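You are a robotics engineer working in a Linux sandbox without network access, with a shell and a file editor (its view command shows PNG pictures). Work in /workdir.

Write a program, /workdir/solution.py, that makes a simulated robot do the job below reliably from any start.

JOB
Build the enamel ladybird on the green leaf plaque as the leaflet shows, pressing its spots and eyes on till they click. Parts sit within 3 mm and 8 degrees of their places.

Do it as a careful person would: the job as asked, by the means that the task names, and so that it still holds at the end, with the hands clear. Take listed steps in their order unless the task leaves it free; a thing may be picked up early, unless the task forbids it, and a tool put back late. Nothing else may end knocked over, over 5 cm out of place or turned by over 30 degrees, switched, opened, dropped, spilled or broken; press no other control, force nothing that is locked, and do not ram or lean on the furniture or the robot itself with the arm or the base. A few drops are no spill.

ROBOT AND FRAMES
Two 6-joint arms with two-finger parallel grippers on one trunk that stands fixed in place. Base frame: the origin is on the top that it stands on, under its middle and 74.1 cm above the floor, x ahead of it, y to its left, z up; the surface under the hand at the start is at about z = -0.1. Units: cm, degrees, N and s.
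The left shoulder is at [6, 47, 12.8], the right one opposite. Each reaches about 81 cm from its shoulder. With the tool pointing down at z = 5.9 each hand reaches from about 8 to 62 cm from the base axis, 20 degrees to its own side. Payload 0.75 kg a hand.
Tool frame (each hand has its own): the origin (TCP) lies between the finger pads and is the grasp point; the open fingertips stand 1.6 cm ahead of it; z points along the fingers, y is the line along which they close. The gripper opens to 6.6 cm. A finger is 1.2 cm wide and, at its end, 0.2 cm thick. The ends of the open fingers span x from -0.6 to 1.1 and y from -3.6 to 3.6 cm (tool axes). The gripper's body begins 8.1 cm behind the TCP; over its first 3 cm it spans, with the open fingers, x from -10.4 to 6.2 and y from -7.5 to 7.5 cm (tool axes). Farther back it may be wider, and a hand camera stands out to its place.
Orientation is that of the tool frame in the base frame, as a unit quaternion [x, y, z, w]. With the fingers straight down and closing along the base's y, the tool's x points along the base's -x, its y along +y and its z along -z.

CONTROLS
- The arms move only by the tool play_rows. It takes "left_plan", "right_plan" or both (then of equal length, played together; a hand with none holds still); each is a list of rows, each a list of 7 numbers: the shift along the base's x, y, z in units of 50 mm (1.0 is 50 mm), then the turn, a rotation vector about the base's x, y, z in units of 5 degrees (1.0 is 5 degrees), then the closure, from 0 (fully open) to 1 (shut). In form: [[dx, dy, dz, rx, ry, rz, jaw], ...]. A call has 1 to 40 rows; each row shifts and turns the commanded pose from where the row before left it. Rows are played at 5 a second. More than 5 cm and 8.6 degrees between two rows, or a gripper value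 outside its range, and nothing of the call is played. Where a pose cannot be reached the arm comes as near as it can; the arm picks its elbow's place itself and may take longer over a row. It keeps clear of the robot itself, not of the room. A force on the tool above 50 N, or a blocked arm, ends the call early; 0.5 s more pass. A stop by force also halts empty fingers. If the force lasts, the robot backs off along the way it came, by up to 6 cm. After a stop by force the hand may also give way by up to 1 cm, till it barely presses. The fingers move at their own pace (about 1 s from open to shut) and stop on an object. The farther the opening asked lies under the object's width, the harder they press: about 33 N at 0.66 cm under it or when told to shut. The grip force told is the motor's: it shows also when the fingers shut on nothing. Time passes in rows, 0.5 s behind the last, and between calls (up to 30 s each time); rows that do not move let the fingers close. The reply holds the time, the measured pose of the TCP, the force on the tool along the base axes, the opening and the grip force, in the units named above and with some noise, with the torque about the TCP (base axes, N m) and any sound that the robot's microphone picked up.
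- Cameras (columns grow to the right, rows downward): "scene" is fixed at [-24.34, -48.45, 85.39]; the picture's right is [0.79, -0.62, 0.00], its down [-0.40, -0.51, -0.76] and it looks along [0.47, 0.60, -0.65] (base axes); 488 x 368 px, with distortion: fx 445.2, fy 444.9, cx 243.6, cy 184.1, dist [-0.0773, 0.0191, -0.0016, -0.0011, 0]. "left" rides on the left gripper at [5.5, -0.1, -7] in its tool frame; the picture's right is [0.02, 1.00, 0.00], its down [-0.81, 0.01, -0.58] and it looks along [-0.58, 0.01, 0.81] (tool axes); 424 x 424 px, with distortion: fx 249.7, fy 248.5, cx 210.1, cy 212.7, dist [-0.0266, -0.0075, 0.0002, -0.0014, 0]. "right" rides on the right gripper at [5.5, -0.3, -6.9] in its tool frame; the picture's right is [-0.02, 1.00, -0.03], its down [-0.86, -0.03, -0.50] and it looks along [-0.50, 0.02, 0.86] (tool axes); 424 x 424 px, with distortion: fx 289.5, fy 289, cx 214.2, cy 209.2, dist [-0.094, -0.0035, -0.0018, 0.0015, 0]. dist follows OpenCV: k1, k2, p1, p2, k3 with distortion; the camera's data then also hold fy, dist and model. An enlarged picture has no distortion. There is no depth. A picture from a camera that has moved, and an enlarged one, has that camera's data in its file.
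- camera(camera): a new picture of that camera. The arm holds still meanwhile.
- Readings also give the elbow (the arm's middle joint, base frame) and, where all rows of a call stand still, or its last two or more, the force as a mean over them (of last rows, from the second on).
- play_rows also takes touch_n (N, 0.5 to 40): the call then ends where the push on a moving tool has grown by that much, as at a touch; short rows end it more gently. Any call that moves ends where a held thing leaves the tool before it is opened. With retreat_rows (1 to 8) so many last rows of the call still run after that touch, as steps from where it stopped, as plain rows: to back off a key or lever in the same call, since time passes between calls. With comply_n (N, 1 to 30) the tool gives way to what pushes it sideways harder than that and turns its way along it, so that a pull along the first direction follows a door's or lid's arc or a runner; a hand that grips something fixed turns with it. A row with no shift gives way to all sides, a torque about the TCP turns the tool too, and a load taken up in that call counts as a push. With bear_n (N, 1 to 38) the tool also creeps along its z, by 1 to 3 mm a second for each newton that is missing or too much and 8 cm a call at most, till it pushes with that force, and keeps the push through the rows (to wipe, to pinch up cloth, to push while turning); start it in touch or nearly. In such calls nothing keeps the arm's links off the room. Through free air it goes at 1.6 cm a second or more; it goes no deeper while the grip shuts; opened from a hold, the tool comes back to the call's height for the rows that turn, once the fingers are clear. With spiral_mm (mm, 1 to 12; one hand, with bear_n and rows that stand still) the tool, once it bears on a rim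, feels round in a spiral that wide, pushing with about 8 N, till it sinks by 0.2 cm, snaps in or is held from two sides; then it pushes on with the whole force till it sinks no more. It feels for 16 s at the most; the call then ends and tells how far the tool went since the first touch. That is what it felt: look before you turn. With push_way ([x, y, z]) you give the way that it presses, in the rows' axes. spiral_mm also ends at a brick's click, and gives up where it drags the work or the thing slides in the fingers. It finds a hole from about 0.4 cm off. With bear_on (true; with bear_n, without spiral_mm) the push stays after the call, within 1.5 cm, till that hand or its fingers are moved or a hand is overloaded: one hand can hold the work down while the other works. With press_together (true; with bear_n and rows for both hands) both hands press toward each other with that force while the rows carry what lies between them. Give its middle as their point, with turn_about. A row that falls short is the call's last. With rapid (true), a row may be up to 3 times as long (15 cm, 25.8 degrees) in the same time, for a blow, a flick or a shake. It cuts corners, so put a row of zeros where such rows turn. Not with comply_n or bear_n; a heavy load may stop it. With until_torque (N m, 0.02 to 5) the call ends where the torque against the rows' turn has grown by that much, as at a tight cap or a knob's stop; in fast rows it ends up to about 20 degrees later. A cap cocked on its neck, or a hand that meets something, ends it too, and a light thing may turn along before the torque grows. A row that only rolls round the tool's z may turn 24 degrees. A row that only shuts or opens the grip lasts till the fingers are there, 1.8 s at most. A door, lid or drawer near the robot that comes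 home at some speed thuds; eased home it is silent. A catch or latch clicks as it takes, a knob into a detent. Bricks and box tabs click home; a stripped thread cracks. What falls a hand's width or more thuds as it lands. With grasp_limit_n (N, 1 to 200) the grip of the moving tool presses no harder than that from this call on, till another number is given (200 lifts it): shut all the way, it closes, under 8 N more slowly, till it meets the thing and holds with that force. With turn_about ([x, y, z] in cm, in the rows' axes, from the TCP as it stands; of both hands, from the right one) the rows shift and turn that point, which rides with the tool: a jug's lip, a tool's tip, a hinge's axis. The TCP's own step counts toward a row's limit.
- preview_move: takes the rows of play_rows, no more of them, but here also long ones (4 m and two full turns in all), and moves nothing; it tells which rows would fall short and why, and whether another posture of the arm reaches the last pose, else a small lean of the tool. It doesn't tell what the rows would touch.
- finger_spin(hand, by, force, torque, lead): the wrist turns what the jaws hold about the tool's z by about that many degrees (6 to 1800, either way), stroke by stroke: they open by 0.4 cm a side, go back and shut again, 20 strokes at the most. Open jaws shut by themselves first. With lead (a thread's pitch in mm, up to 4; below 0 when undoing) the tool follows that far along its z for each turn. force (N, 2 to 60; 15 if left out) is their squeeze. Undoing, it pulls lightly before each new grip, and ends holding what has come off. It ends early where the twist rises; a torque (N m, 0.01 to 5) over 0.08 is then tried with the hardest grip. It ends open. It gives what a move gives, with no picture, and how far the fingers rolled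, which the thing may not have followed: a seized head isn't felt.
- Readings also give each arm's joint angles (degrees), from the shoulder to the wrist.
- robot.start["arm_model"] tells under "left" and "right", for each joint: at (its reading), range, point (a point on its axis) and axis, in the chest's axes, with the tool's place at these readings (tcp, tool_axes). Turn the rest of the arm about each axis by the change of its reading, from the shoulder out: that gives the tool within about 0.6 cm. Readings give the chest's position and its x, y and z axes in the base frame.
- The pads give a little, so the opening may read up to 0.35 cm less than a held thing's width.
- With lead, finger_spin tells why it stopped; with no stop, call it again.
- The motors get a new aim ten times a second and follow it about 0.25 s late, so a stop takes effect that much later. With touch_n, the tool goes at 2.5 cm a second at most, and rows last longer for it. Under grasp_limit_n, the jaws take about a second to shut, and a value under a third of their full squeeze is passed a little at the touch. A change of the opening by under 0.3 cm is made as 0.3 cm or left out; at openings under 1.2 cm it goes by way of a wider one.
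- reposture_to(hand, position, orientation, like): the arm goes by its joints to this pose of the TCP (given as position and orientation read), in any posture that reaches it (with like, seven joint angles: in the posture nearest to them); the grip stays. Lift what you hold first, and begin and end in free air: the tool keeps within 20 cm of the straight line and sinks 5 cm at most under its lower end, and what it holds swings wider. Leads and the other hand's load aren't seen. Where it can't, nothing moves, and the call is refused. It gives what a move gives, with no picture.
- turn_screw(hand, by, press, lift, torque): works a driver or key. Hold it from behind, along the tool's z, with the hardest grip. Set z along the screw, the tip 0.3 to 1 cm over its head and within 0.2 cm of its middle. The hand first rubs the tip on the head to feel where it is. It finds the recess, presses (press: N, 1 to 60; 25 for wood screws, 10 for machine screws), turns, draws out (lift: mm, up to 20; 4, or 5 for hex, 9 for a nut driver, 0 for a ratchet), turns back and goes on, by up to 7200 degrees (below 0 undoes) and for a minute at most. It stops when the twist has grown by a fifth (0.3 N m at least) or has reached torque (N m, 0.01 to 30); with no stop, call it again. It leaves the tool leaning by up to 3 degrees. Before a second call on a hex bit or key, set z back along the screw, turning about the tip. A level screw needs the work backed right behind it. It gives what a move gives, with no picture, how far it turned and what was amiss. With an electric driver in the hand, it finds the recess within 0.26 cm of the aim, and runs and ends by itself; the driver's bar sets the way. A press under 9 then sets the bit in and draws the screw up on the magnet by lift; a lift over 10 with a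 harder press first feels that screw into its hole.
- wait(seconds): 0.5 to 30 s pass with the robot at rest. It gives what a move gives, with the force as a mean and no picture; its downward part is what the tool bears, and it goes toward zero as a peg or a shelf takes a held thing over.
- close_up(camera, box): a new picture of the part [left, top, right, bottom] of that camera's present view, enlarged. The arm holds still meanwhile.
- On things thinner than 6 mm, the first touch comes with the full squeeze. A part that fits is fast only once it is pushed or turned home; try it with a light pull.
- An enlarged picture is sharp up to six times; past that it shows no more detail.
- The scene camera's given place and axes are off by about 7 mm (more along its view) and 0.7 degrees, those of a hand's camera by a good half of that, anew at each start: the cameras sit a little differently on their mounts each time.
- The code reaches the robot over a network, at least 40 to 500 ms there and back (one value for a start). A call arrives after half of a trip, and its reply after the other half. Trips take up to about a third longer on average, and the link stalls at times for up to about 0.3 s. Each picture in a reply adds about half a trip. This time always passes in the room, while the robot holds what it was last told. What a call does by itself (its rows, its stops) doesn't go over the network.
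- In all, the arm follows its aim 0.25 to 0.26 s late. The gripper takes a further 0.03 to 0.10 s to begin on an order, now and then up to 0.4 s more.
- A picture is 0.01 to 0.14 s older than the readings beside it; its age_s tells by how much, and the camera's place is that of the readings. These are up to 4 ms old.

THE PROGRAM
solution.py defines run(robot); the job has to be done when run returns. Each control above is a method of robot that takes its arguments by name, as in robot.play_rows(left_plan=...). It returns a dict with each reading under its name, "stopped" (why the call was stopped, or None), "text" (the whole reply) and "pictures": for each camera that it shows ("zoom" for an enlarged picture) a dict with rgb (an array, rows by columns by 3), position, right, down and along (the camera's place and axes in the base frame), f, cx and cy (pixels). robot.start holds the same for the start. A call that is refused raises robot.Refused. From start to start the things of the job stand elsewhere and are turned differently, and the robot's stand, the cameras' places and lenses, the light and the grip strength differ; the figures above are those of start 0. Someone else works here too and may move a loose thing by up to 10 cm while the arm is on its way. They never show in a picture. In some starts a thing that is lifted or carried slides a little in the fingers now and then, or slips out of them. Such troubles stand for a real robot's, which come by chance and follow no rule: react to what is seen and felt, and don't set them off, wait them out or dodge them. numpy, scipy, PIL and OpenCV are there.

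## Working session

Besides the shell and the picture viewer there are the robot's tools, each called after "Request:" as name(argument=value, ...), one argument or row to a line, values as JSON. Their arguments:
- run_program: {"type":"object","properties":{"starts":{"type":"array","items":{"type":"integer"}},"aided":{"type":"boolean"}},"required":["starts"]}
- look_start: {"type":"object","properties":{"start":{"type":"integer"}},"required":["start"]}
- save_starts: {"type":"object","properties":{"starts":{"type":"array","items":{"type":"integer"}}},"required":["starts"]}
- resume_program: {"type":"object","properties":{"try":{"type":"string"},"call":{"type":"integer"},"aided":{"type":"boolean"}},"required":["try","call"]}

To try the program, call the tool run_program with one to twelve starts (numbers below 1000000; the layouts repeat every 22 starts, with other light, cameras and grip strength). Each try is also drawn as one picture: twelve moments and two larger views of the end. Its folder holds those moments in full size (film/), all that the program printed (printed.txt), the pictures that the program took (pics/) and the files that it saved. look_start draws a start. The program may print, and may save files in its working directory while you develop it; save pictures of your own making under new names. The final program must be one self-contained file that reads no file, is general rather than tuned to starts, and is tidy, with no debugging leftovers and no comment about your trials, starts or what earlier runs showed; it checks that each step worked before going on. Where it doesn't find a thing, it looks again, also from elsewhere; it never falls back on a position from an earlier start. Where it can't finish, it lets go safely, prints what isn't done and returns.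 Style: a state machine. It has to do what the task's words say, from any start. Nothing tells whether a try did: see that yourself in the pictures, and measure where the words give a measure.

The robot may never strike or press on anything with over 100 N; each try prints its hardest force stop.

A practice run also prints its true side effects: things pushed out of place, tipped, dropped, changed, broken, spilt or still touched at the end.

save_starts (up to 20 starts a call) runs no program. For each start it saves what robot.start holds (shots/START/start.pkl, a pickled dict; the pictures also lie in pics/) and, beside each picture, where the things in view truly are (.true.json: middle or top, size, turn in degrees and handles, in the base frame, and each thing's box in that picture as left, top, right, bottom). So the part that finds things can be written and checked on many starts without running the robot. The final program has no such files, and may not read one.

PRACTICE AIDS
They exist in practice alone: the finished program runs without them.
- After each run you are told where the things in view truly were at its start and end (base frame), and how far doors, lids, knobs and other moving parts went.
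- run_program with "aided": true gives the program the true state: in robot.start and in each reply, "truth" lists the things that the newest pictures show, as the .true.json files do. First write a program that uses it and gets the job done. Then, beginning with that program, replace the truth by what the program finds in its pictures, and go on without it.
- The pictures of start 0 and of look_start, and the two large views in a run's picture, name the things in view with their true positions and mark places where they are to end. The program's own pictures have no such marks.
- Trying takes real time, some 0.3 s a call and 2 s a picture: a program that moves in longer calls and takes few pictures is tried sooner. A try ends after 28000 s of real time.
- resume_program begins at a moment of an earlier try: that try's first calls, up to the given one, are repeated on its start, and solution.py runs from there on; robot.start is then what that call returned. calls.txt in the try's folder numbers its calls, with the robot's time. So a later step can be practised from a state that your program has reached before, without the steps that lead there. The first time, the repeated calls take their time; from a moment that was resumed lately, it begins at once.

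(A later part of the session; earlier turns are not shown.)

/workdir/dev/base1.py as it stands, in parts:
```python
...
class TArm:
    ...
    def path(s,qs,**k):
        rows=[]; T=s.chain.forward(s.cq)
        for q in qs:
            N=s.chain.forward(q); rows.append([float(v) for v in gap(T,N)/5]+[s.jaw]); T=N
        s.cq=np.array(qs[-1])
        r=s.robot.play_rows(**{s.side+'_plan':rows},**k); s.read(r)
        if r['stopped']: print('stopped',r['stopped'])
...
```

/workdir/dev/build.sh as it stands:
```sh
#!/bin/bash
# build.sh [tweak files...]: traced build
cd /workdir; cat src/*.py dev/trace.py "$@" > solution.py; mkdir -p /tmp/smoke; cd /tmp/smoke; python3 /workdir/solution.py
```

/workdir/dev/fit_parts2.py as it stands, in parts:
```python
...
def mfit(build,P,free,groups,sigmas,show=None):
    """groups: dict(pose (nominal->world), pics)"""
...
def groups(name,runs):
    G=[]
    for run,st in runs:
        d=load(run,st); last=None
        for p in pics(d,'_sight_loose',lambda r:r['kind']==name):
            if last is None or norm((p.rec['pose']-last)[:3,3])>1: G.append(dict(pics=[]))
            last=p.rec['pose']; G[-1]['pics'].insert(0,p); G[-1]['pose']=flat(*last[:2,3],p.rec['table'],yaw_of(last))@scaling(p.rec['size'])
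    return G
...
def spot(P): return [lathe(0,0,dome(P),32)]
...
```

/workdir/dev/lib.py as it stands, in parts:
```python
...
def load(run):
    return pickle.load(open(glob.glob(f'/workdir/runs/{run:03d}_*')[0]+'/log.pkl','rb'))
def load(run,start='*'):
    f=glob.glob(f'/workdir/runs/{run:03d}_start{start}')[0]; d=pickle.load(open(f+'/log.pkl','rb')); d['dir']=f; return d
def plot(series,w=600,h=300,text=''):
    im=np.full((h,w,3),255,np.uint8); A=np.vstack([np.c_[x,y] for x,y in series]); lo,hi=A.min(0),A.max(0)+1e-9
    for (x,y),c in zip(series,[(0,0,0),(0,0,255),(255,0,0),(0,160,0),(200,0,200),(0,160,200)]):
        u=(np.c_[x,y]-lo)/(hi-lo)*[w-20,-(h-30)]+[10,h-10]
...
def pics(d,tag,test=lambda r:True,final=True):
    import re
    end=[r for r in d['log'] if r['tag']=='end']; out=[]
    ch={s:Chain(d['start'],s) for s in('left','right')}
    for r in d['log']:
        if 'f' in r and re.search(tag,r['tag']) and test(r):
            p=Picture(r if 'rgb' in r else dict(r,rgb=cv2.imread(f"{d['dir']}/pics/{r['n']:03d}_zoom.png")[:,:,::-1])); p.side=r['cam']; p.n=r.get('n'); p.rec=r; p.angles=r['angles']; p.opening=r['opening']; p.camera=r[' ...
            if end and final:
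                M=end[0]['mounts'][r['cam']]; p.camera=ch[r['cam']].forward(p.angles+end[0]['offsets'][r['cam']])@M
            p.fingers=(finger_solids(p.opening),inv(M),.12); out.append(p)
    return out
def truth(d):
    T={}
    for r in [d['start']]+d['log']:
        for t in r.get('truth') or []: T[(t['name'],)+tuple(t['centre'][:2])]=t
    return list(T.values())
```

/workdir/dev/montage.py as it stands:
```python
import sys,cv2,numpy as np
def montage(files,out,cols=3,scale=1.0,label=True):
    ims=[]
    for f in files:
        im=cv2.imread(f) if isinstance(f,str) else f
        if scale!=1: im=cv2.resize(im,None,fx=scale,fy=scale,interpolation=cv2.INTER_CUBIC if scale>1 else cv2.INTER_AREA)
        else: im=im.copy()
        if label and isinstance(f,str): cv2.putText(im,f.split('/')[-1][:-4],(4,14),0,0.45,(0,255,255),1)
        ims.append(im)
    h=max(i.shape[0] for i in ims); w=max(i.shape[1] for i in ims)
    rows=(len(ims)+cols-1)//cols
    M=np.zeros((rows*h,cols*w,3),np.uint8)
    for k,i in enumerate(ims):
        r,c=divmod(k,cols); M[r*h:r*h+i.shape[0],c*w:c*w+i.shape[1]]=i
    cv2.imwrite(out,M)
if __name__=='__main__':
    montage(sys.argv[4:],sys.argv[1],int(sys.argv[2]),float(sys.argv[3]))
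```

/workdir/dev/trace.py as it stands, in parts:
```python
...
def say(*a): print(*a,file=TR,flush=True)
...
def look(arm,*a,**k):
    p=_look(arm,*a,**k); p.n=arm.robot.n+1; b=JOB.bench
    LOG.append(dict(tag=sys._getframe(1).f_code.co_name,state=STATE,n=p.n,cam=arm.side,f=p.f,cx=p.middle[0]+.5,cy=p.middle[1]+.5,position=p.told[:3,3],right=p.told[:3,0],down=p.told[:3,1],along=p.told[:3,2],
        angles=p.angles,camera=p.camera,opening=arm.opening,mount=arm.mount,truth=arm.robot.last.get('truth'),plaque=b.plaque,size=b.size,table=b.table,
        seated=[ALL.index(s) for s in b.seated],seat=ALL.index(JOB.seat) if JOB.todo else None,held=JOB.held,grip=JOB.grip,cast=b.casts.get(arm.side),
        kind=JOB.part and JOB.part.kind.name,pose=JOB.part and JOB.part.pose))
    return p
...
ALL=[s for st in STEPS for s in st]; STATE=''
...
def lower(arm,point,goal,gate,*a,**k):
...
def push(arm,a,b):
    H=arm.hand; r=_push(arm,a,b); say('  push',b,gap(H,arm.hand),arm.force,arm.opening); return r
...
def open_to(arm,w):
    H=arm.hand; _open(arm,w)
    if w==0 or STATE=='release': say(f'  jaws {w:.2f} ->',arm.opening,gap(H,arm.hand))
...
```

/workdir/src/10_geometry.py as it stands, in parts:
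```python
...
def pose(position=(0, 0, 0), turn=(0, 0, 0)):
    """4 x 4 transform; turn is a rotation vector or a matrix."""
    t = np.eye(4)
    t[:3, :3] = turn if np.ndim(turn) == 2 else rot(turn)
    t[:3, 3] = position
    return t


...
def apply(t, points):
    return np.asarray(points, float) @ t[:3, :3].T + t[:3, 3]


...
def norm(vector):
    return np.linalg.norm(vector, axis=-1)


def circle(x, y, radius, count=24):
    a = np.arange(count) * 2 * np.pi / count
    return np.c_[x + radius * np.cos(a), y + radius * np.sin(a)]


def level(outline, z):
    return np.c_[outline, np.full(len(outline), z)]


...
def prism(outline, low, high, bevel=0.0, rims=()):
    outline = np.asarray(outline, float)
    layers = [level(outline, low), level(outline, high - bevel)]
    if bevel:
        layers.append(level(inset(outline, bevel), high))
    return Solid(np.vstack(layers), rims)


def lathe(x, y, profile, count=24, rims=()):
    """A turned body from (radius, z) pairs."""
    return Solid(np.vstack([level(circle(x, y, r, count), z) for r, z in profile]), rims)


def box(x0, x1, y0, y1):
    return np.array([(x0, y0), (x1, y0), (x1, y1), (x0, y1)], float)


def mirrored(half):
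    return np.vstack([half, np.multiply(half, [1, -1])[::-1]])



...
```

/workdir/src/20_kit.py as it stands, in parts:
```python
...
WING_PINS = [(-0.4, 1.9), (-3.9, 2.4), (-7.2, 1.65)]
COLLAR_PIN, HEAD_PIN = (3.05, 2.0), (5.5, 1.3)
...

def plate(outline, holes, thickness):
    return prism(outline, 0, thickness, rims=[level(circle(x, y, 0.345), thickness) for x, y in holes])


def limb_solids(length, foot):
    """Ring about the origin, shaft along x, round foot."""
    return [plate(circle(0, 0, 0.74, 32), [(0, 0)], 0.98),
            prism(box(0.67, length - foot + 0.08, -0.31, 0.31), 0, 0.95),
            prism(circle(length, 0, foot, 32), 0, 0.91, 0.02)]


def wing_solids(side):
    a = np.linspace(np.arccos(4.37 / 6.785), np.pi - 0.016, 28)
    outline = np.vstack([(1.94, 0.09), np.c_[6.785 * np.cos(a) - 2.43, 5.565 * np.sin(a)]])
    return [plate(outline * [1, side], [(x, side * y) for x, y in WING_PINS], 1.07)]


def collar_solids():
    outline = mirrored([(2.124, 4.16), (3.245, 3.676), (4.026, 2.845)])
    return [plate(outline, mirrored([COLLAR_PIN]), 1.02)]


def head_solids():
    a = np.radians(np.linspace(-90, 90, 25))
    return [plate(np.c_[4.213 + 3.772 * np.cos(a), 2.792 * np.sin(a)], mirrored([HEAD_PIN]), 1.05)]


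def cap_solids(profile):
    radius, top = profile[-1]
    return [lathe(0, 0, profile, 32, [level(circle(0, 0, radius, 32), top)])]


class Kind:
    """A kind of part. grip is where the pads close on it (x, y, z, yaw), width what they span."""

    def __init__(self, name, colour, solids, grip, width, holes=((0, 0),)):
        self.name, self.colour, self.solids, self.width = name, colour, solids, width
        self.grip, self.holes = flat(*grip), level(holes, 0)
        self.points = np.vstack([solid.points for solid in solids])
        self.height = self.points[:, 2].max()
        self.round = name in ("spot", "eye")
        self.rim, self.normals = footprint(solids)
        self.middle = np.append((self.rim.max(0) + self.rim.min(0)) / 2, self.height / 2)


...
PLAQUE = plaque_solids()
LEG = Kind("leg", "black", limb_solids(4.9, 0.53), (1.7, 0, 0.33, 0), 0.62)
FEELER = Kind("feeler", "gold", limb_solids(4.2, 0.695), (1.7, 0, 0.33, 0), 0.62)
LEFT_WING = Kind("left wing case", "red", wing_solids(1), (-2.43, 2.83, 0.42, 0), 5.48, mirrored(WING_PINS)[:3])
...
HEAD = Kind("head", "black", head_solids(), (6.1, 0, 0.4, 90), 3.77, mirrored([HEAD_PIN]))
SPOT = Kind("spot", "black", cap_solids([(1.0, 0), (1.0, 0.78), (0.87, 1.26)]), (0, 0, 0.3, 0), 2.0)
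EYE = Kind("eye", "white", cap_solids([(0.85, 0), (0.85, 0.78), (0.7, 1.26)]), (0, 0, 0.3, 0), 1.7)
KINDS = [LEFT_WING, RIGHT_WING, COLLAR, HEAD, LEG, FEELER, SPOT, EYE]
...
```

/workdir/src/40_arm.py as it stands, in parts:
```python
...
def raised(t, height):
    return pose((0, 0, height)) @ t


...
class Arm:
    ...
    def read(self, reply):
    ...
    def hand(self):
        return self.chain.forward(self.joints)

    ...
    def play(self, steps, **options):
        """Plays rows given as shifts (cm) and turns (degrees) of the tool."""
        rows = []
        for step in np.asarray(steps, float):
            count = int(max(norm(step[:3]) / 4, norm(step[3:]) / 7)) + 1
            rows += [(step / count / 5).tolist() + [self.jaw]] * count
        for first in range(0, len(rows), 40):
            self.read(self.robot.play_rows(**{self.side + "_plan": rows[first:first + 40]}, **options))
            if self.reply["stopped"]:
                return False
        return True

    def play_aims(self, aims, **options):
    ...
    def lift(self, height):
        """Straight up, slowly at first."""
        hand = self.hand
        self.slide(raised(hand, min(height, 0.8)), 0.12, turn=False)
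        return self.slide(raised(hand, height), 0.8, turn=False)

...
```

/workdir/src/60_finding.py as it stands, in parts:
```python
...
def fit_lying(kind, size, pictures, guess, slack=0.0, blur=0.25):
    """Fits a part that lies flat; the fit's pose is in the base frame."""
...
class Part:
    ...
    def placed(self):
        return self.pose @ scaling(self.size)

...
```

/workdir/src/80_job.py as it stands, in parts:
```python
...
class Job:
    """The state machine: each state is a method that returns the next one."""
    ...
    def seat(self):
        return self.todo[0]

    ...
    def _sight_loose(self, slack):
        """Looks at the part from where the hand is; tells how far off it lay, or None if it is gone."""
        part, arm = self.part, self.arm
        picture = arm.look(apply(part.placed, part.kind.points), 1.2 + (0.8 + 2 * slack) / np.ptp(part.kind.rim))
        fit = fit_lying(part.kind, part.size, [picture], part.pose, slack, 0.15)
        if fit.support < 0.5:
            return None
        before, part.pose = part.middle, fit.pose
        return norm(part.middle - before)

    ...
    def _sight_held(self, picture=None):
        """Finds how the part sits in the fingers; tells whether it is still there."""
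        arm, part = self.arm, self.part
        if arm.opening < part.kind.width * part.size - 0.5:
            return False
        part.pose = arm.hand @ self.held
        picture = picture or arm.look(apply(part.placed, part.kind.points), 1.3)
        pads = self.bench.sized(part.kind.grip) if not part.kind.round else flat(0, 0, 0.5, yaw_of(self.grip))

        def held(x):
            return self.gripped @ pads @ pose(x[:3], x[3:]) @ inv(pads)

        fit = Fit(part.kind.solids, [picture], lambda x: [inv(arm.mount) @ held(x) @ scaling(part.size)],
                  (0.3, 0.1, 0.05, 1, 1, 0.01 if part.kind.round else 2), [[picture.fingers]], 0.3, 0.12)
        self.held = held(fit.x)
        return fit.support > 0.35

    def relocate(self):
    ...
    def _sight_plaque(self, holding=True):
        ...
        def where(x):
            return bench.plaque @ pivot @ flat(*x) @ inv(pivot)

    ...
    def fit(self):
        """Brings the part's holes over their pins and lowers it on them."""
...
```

View /workdir/view/m.png

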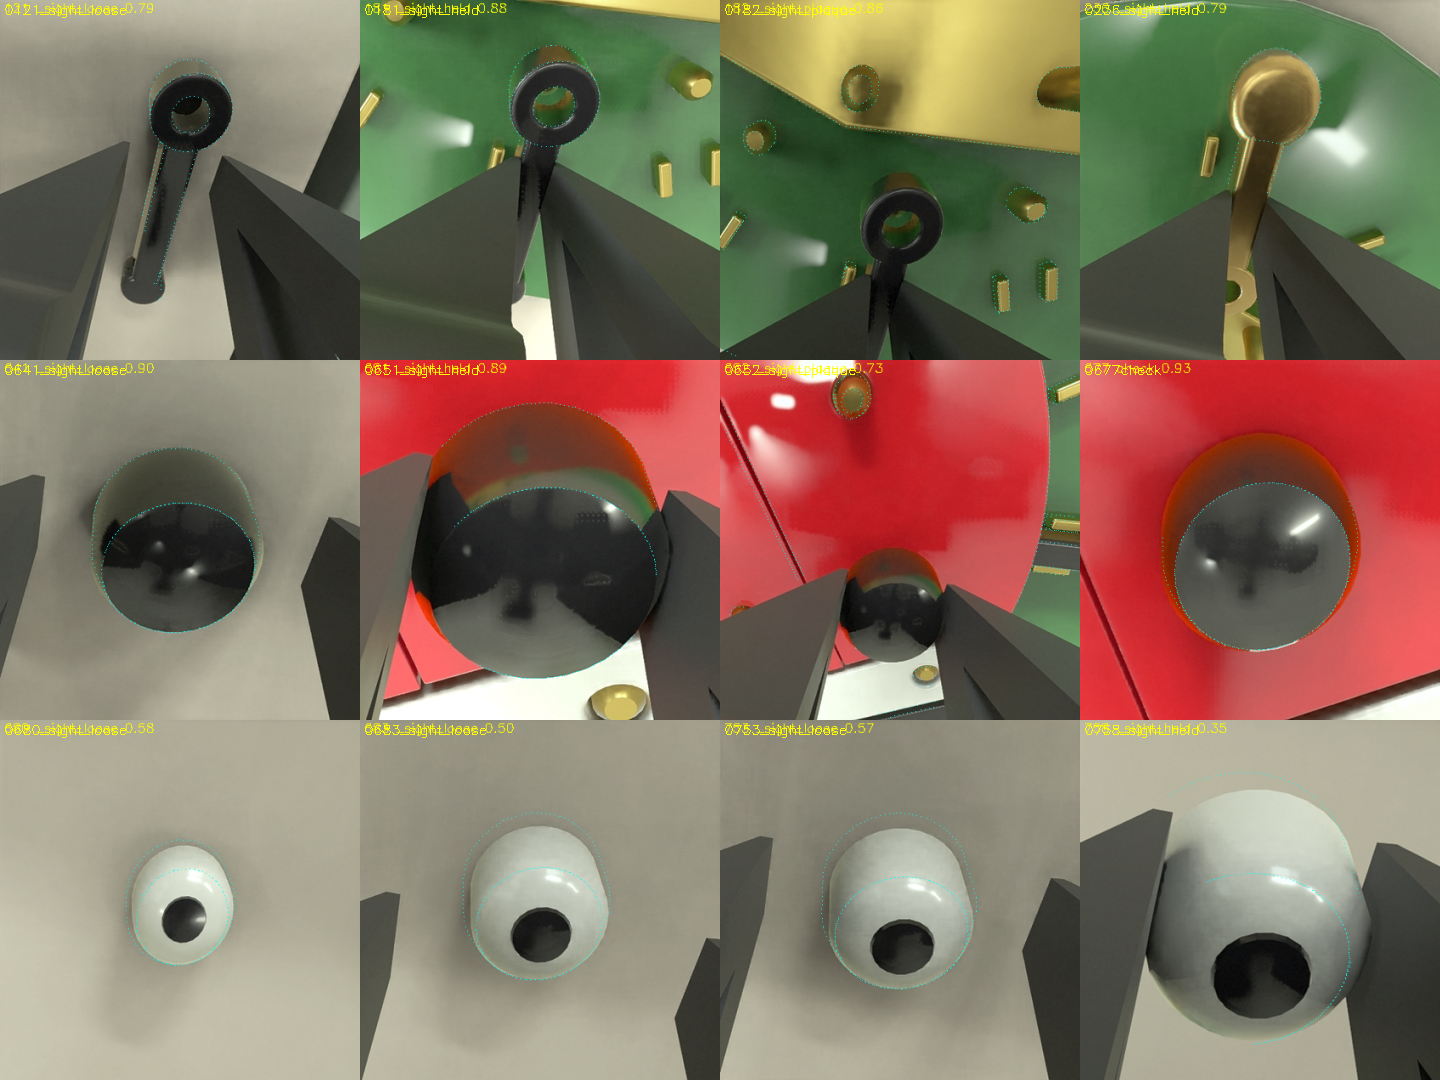

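```bash
cd /workdir && ls runs/013_start1/pics/*.png | sed 's/.*\///; s/_zoom.png//' | tr '\n' ' '; ls runs/013_start1/ov | wc -l
```

```text
000_left.png 000_right.png 000_scene.png 004 006 008 012 014 016 019 023 025 028 030 033 035 038 040 043 045 051 054 056 059 061 063 066 068 071 073 075 078 080 083 085 089 091 094 096 099 101 104 106 109 113 115 119 122 125 127 131 134 146 151 155 158 159 177 178 182 185 200 205 208 211 212 241 242 246 249 258 264 266 269 270 293 294 299 302 317 323 325 339 342 357 363 365 368 369 399 400 405 408 420 425 427 449 452 468 473 476 479 480 504 505 510 513 529 534 536 549 552 561 567 569 572 573 586 587 591 595 605 610 612 632 635 648 653 655 658 659 676 677 680 683 690 695 697 700 701 726 727 730 733 739 742 745 750 753 756 761 764 767 773 776 779 784 787 790 805 810 815 820 825 828 831 836 839 842 848 851 854 859 862 867 870 873 879 116
```

```bash
cd /workdir && python3 - <<'E'
s=open('/workdir/dev/lib.py').read()
s=s.replace("d['dir']=f; return d","""d['dir']=f
    files=sorted(glob.glob(f+'/pics/*_zoom.png'),key=lambda x:int(x.split('/')[-1].split('_')[0]))
    for r,x in zip([r for r in d['log'] if 'f' in r],files): r['file']=x
    return d""").replace('''f"{d['dir']}/pics/{r['n']:03d}_zoom.png"''',"r['file']")
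open('/workdir/dev/lib.py','w').write(s)
E
python3 dev/fit_parts2.py "[(13,1)]" && echo ok
```

```text
spot 3 w 0.63 {'R': 0.974, 'h': 0.775, 'd': 0.857} [ 0.    -0.     0.009] [0.004 0.014 0.025]
eye 23 w 0.746 {'R': 0.792, 'h': 0.847, 'd': 0.451, 'p': 0.341, 'H': 1.274} [-0.    -0.     0.003] [0.008 0.014 0.018]
leg 6 w 0.697 {'R': 0.742, 'hole': 0.347, 'H': 0.979, 'L': 4.816, 'F': 0.569, 'w': 0.338, 'Hs': 0.887, 'Hf': 0.897} [-0. -0. -0.] [0.006 0.009 0.004]
feeler 3 w 0.602 {'R': 0.733, 'hole': 0.353, 'H': 1.019, 'L': 4.085, 'F': 0.698, 'w': 0.314, 'Hs': 1.012, 'Hf': 0.94} [ 0.    -0.    -0.002] [0.007 0.009 0.002]
left wing case 6 w 0.743 {'front': 1.96, 'in': 0.101, 'cx': -2.42, 'A': 6.768, 'B': 5.563, 'H': 1.167, 'hole': 0.358} [-0.     0.     0.003] [0.008 0.012 0.017]
right wing case 6 w 0.753 {'front': 1.978, 'in': 0.086, 'cx': -2.403, 'A': 6.818, 'B': 5.571, 'H': 1.141, 'hole': 0.343} [-0.    -0.     0.002] [0.01  0.007 0.011]
collar 6 w 0.714 {'x0': 2.148, 'y0': 4.188, 'x1': 3.234, 'y1': 3.71, 'x2': 4.048, 'y2': 2.876, 'H': 1.041, 'hole': 0.359} [0.   0.   0.01] [0.014 0.004 0.02 ]
head 6 w 0.699 {'x0': 4.206, 'A': 3.796, 'B': 2.803, 'H': 1.111, 'hole': 0.363} [-0.    -0.     0.009] [0.011 0.004 0.015]
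ok
```

View /workdir/view/m.png

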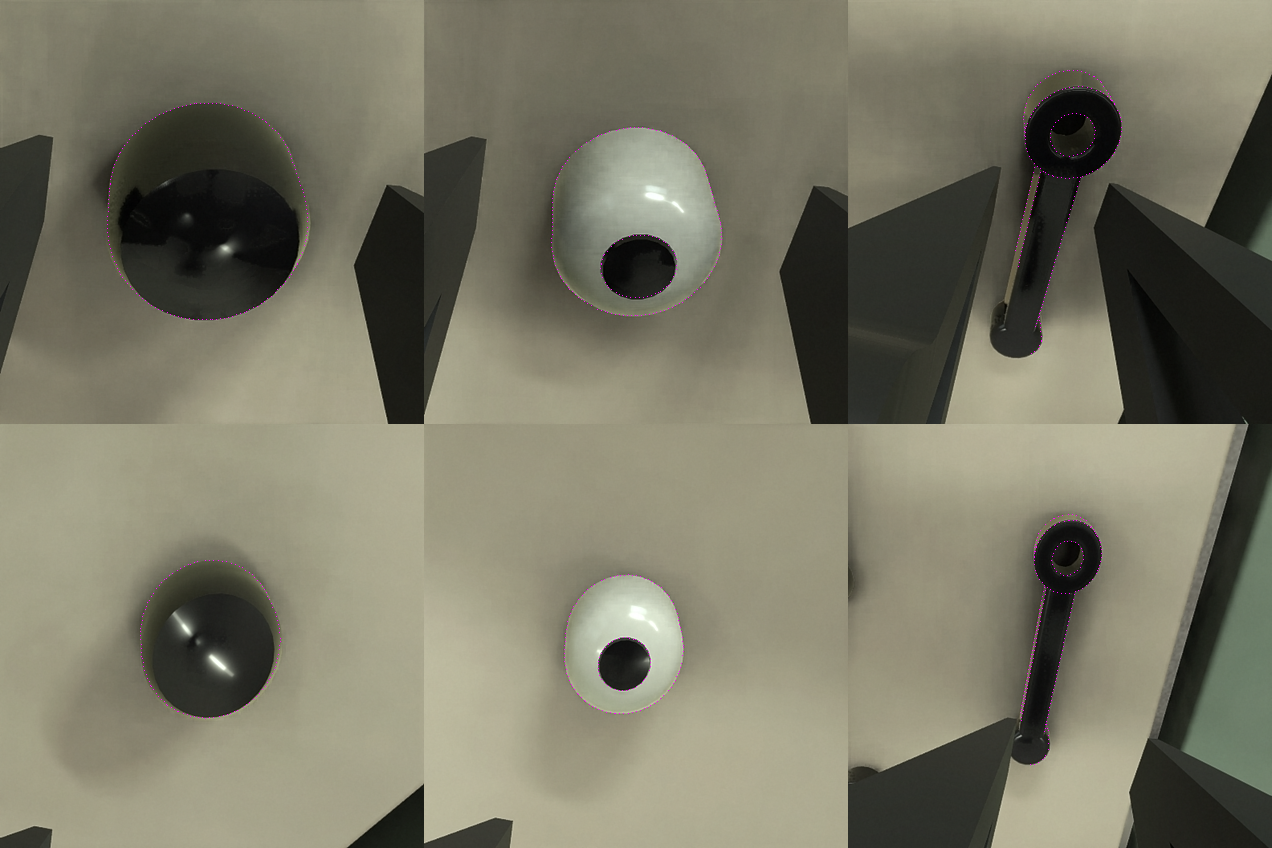

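```bash
cd /workdir && python3 - <<'E'
import json,glob,numpy as np,collections
S=collections.defaultdict(list)
for f in glob.glob('shots/*/pics/000_scene.true.json'):
    T=json.load(open(f))['things']; s=[max(t['size'][:2]) for t in T if 'plaque' in t['name']][0]/26
    for t in T: S[t['name']].append(np.array(t['size'])/s)
for k,v in S.items(): print(k,np.mean(v,0).round(3),np.std(v,0).round(3))
E
cd dev; python3 - <<'E'
import os; os.chdir('/workdir'); import sys; sys.path.insert(0,'dev')
from fit_parts2 import *
d=load(13,1); print([t for t in truth(d) if 'eye' in t['name']][:1])
def spot2(P): return [lathe(0,0,[(P['R'],0),(P['R'],P['h']),(P['r1'],1.1),(P['r2'],1.25),(.35,1.39)],32)]
mfit(spot2,dict(R=.974,h=.9,r1=.92,r2=.78),['R','h','r1','r2'],groups('spot',[(13,1)]),[.2,.15,.12,.1,.08,.06,.05,.04,.03,.03,.02,.02,.015,.015,.01,.01])
mfit(lambda P:spot(dict(P,d=1.4-P['h'])),dict(R=.974,h=.9),['R','h'],groups('spot',[(13,1)]),[.2,.15,.12,.1,.08,.06,.05,.04,.03,.03,.02,.02,.015,.015,.01,.01])
E
```

```text
leaf plaque [22.454 26.     3.672] [0.03  0.    0.025]
ladybird leg [6.154 1.496 1.008] [0.032 0.03  0.035]
ladybird feeler [5.509 1.496 1.008] [0.022 0.03  0.035]
right wing case [ 5.505 11.175  1.115] [0.025 0.034 0.032]
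left wing case [ 5.505 11.175  1.115] [0.025 0.034 0.032]
ladybird collar [8.403 1.897 1.115] [0.032 0.024 0.032]
ladybird head [5.609 3.795 1.115] [0.022 0.033 0.032]
ladybird spot [1.97  1.97  1.389] [0.026 0.026 0.03 ]
[]
3 w 0.662 {'R': 0.981, 'h': 0.767, 'r1': 0.883, 'r2': 0.812} [0.    0.    0.006] [0.004 0.013 0.016]
3 w 0.602 {'R': 0.972, 'h': 0.905} [0.    0.    0.017] [0.005 0.016 0.041]
```

```bash
cd /workdir && python3 - <<'E'
s=open('/workdir/src/20_kit.py').read()
a=s.index('def plate('); b=s.index('class Kind:')
s=s[:a]+'''def plate(outline, holes, thickness):
    return prism(outline, 0, thickness, rims=[level(circle(x, y, 0.352), thickness) for x, y in holes])


def limb_solids(length, foot):
    """Ring about the origin, shaft along x, round foot."""
    return [plate(circle(0, 0, 0.74, 32), [(0, 0)], 0.99),
            prism(box(0.65, length - foot + 0.1, -0.33, 0.33), 0, 0.94),
            prism(circle(length, 0, foot, 32), 0, 0.92, 0.02)]


def wing_solids(side):
    a = np.linspace(np.arccos(4.38 / 6.79), np.pi - 0.017, 28)
    outline = np.vstack([(1.97, 0.095), np.c_[6.79 * np.cos(a) - 2.41, 5.57 * np.sin(a)]])
    return [plate(outline * [1, side], [(x, side * y) for x, y in WING_PINS], 1.11)]


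def collar_solids():
    outline = mirrored([(2.14, 4.18), (3.24, 3.7), (4.04, 2.87)])
    return [plate(outline, mirrored([COLLAR_PIN]), 1.06)]


def head_solids():
    a = np.radians(np.linspace(-90, 90, 25))
    return [plate(np.c_[4.21 + 3.79 * np.cos(a), 2.8 * np.sin(a)], mirrored([HEAD_PIN]), 1.09)]


def spot_solids():
    return [lathe(0, 0, [(0.98, 0), (0.98, 0.8), (0.9, 1.08), (0.8, 1.24), (0.35, 1.39)], 32)]


def eye_solids():
    dome = [(0.792 * np.cos(a), 0.847 + 0.45 * np.sin(a)) for a in np.radians(np.arange(0, 65, 16))]
    return [lathe(0, 0, [(0.792, 0)] + dome, 32), prism(circle(0, 0, 0.34), 1.0, 1.275)]


'''+s[b:]
s=s.replace("limb_solids(4.9, 0.53), (1.7, 0, 0.33, 0), 0.62","limb_solids(4.82, 0.57), (1.7, 0, 0.33, 0), 0.7").replace("limb_solids(4.2, 0.695), (1.7, 0, 0.33, 0), 0.62","limb_solids(4.08, 0.7), (1.7, 0, 0.33, 0), 0.7")
s=s.replace("cap_solids([(1.0, 0), (1.0, 0.78), (0.87, 1.26)]), (0, 0, 0.3, 0), 2.0","spot_solids(), (0, 0, 0.3, 0), 1.96").replace("cap_solids([(0.85, 0), (0.85, 0.78), (0.7, 1.26)]), (0, 0, 0.3, 0), 1.7","eye_solids(), (0, 0, 0.3, 0), 1.58").replace("-2.43, ","-2.41, ").replace("5.48","5.5").replace("3.075","3.09")
open('/workdir/src/20_kit.py','w').write(s)
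s=open('/workdir/src/80_job.py').read()
s=s.replace("fit = fit_lying(part.kind, part.size, [picture], part.pose, slack, 0.15)","fit = fit_lying(part.kind, part.size, [picture], raised(part.pose, self.bench.table - part.pose[2, 3]), slack, 0.15)")
s=s.replace("            return bench.plaque @ pivot","            return raised(bench.plaque, bench.table - bench.plaque[2, 3]) @ pivot")
s=s.replace("(0.3, 0.1, 0.05, 1, 1, 0.01 if part.kind.round else 2)","(0.3, 0.03, 0.03, 0.3, 0.5, 0.01 if part.kind.round else 0.3)").replace("        return fit.support > 0.35\n","        return True\n")
open('/workdir/src/80_job.py','w').write(s)
E
cat > dev/tw.py <<'E'
def tweak(job): job.todo=[ALL[i] for i in (8,12,11,18)]
def tz(job):
    b=job.bench; c=apply(b.placed@job.seat.pose,[0,0,.7]); job.arm.look(c+level(circle(0,0,2),0))
    T=[t for t in job.robot.last['truth'] if job.seat.kind.name in t['name'] and norm(t['centre']-c)<3]
    say('   truth',[(t['centre'],t['foot_top_z'],t['tilt']) for t in T],'tip over seat',round(job.arm.hand[2,3]-c[2]+.7*b.size,2),[t['foot_top_z'] for t in job.robot.last['truth'] if 'left wing' in t['name']])
def press(job):
    arm=job.arm; b=job.bench; say('press'); tz(job); top=18
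    for force in range(3,top+1,3):
        arm.push(force-3,force)
    tz(job); say(arm.reply['text']); arm.push(top,0); H=arm.hand
    w=job.seat.kind.width*b.size
    arm.open_to(w+.7); tz(job)
    arm.lift(2.8); arm.open_to(0); c=apply(b.placed@job.seat.pose,[0,0,job.seat.kind.height-.5]); arm.lower(np.zeros(3),c,.9); tz(job)
    for force in range(6,43,6): arm.push(force-6,force)
    tz(job); arm.push(42,0); arm.lift(1.5); arm.open_to(w+1); arm.lower(np.zeros(3),apply(b.placed@job.seat.pose,[0,0,.3]),1.2); arm.open_to(0); say('pull')
    for force in range(3,16,3): arm.push(3-force,-force)
    tz(job); arm.push(-15,0)
    return job.release
Job.press=press
E
dev/build.sh dev/tw.py
```

```text
(no output)
```

Request:
run_program(
  starts=[0,21],
  aided=true,
)

```text
start 0: the program ran to its end; ended at 691 s after 508 calls; force stops 0; side effects: none; picture: runs/014_start0/film.png
truly, at the start (base frame, cm): leaf plaque middle [41.1, 14.8, 1.7], turned -86.0 degrees; ladybird leg middle [47.4, 52.4, 0.4], turned -4.0 degrees; ladybird leg middle [41.1, 45.9, 0.4], turned -7.0 degrees; ladybird leg middle [40.8, 42.4, 0.4], turned -4.0 degrees; ladybird leg middle [58.3, 48.4, 0.4], turned -27.0 degrees; ladybird leg middle [55.8, 38.5, 0.4], turned 12.0 degrees; ladybird leg middle [42.8, 35.2, 0.4], turned -18.0 degrees; ladybird feeler middle [35.5, 33.6, 0.4], turned -30.0 degrees; ladybird feeler middle [49.7, 32.4, 0.4], turned -7.0 degrees; right wing case middle [21.5, -10.8, 0.4], turned -97.0 degrees; left wing case middle [28.4, 0.6, 0.4], turned -98.0 degrees; ladybird collar middle [44.3, -2.8, 0.4], turned -97.0 degrees; ladybird head middle [32.9, -8.8, 0.4], turned -79.0 degrees; ladybird spot middle [45.0, -13.6,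 0.6], turned 66.0 degrees; ladybird spot middle [16.7, 38.9, 0.6], turned 86.0 degrees; ladybird spot middle [41.7, 28.5, 0.6], turned 65.0 degrees
truly, at the end (base frame, cm): leaf plaque middle [41.4, 14.5, 1.7], turned -88.0 degrees; ladybird leg middle [47.4, 52.4, 0.4], turned -4.0 degrees; ladybird leg middle [41.1, 45.9, 0.4], turned -7.0 degrees; ladybird leg middle [40.8, 42.4, 0.4], turned -4.0 degrees; ladybird leg middle [58.3, 48.4, 0.4], turned -27.0 degrees; ladybird leg middle [55.8, 38.5, 0.4], turned 12.0 degrees; ladybird leg middle [42.8, 35.2, 0.4], turned -18.0 degrees; ladybird feeler middle [35.5, 33.6, 0.4], turned -30.0 degrees; ladybird feeler middle [49.7, 32.4, 0.4], turned -7.0 degrees; right wing case middle [21.5, -10.8, 0.4], turned -97.0 degrees; left wing case middle [37.9, 17.0, 2.3], turned -89.0 degrees; ladybird collar middle [44.3, -2.8, 0.4], turned -97.0 degrees; ladybird head middle [47.3, 14.7, 2.3], turned -88.0 degrees; ladybird spot middle [45.0, -13.6, 0.6], turned 66.0 degrees; ladybird spot middle [16.7, 38.9, 0.6], turned 86.0 degrees; ladybird spot middle [41.7, 28.5, 0.6], turned 65.0 degrees
533s real

start 21: the program ran to its end; ended at 769 s after 595 calls; force stops 1, the hardest at 50 N; side effects: none; picture: runs/014_start21/film.png
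truly, at the start (base frame, cm): leaf plaque middle [39.1, 9.7, 1.2], turned -108.0 degrees; ladybird leg middle [31.9, 44.9, 0.0], turned 2.0 degrees; ladybird leg middle [36.1, 41.3, 0.0], turned 25.0 degrees; ladybird leg middle [36.9, 34.4, 0.0], turned 7.0 degrees; ladybird leg middle [48.9, 25.9, 0.0], turned -16.0 degrees; ladybird leg middle [60.7, 33.6, 0.0], turned 10.0 degrees; ladybird leg middle [41.4, 44.3, 0.0], turned 160.0 degrees; ladybird feeler middle [51.4, 32.1, 0.0], turned -156.0 degrees; ladybird feeler middle [36.2, 27.5, 0.0], turned 25.0 degrees; right wing case middle [20.2, -10.4, 0.0], turned -135.0 degrees; left wing case middle [32.1, -19.1, 0.0], turned -103.0 degrees; ladybird collar middle [34.5, -10.5, 0.0], turned 98.0 degrees; ladybird head middle [40.4, -10.0, 0.0], turned 74.0 degrees; ladybird spot middle [21.7, 40.6, 0.1], turned 113.0 degrees; ladybird spot middle [19.8, 30.4, 0.1], turned 34.0 degrees; ladybird spot middle [40.9, -21.9, 0.1], turned 73.0 degrees
truly, at the end (base frame, cm): leaf plaque middle [39.6, 9.6, 1.2], turned -108.0 degrees; ladybird leg middle [31.9, 44.9, 0.0], turned 2.0 degrees; ladybird leg middle [36.1, 41.3, 0.0], turned 25.0 degrees; ladybird leg middle [36.9, 34.4, 0.0], turned 7.0 degrees; ladybird leg middle [48.9, 25.9, 0.0], turned -16.0 degrees; ladybird leg middle [60.7, 33.6, 0.0], turned 10.0 degrees; ladybird leg middle [41.4, 44.3, 0.0], turned 160.0 degrees; ladybird feeler middle [51.4, 32.1, 0.0], turned -156.0 degrees; ladybird feeler middle [36.2, 27.5, 0.0], turned 25.0 degrees; right wing case middle [20.2, -10.4, 0.0], turned -135.0 degrees; left wing case middle [37.2, 13.2, 1.9], turned -108.0 degrees; ladybird collar middle [34.5, -10.5, 0.0], turned 98.0 degrees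; ladybird head middle [45.1, 7.7, 1.9], turned -108.0 degrees; ladybird spot middle [21.7, 40.6, 0.1], turned 113.0 degrees; ladybird spot middle [19.8, 30.4, 0.1], turned 34.0 degrees; ladybird spot middle [40.9, -21.9, 0.1], turned 73.0 degrees
STOP 545 stopped in row 6 (left hand): the force on the tool passed its limit at 50 N (the readings are from after the stop); the commanded pose is now the measured one
599s real
```

```bash
cd /workdir && ls && ls runs && wc -l src/*.py dev/*.py && cat dev/build.sh && cat dev/tw.py
```

```text
__pycache__
dev
pics
runs
shots
solution.py
src
start0
view
003_start14
004_start14
005_start6
006_start6
007_start6
007_start7
007_start9
008_start6
009_start7
010_start1
011_start0
011_start11
011_start15
011_start21
011_start3
011_start4
012_start1
013_start1
014_start0
014_start21
   188 src/10_geometry.py
   110 src/20_kit.py
   178 src/30_vision.py
   290 src/40_arm.py
   151 src/50_calibration.py
   138 src/60_finding.py
    48 src/65_boards.py
   154 src/70_bench.py
   300 src/80_job.py
    35 dev/base0.py
    32 dev/base1.py
     5 dev/base2.py
    16 dev/cal1.py
    31 dev/cal2.py
    48 dev/exp_survey.py
    49 dev/fit_finger.py
    53 dev/fit_parts.py
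    59 dev/fit_parts2.py
    35 dev/fit_plaque.py
    47 dev/lib.py
    17 dev/montage.py
    14 dev/outl.py
    14 dev/ramp.py
     6 dev/ramp2.py
    11 dev/ramp3.py
    20 dev/ramp4.py
    17 dev/rect0.py
    13 dev/rect1.py
    49 dev/shapefit.py
     9 dev/show.py
    24 dev/t1.py
    15 dev/t2.py
    22 dev/t3.py
    61 dev/t4.py
    83 dev/trace.py
    19 dev/tw.py
  2361 total
#!/bin/bash
# build.sh [tweak files...]: traced build
cd /workdir; cat src/*.py dev/trace.py "$@" > solution.py; mkdir -p /tmp/smoke; cd /tmp/smoke; python3 /workdir/solution.py
def tweak(job): job.todo=[ALL[i] for i in (8,12,11,18)]
def tz(job):
    b=job.bench; c=apply(b.placed@job.seat.pose,[0,0,.7]); job.arm.look(c+level(circle(0,0,2),0))
    T=[t for t in job.robot.last['truth'] if job.seat.kind.name in t['name'] and norm(t['centre']-c)<3]
    say('   truth',[(t['centre'],t['foot_top_z'],t['tilt']) for t in T],'tip over seat',round(job.arm.hand[2,3]-c[2]+.7*b.size,2),[t['foot_top_z'] for t in job.robot.last['truth'] if 'left wing' in t['name']])
def press(job):
    arm=job.arm; b=job.bench; say('press'); tz(job); top=18
    for force in range(3,top+1,3):
        arm.push(force-3,force)
    tz(job); say(arm.reply['text']); arm.push(top,0); H=arm.hand
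    w=job.seat.kind.width*b.size
    arm.open_to(w+.7); tz(job)
    arm.lift(2.8); arm.open_to(0); c=apply(b.placed@job.seat.pose,[0,0,job.seat.kind.height-.5]); arm.lower(np.zeros(3),c,.9); tz(job)
    for force in range(6,43,6): arm.push(force-6,force)
    tz(job); arm.push(42,0); arm.lift(1.5); arm.open_to(w+1); arm.lower(np.zeros(3),apply(b.placed@job.seat.pose,[0,0,.3]),1.2); arm.open_to(0); say('pull')
    for force in range(3,16,3): arm.push(3-force,-force)
    tz(job); arm.push(-15,0)
    return job.release
Job.press=press
```

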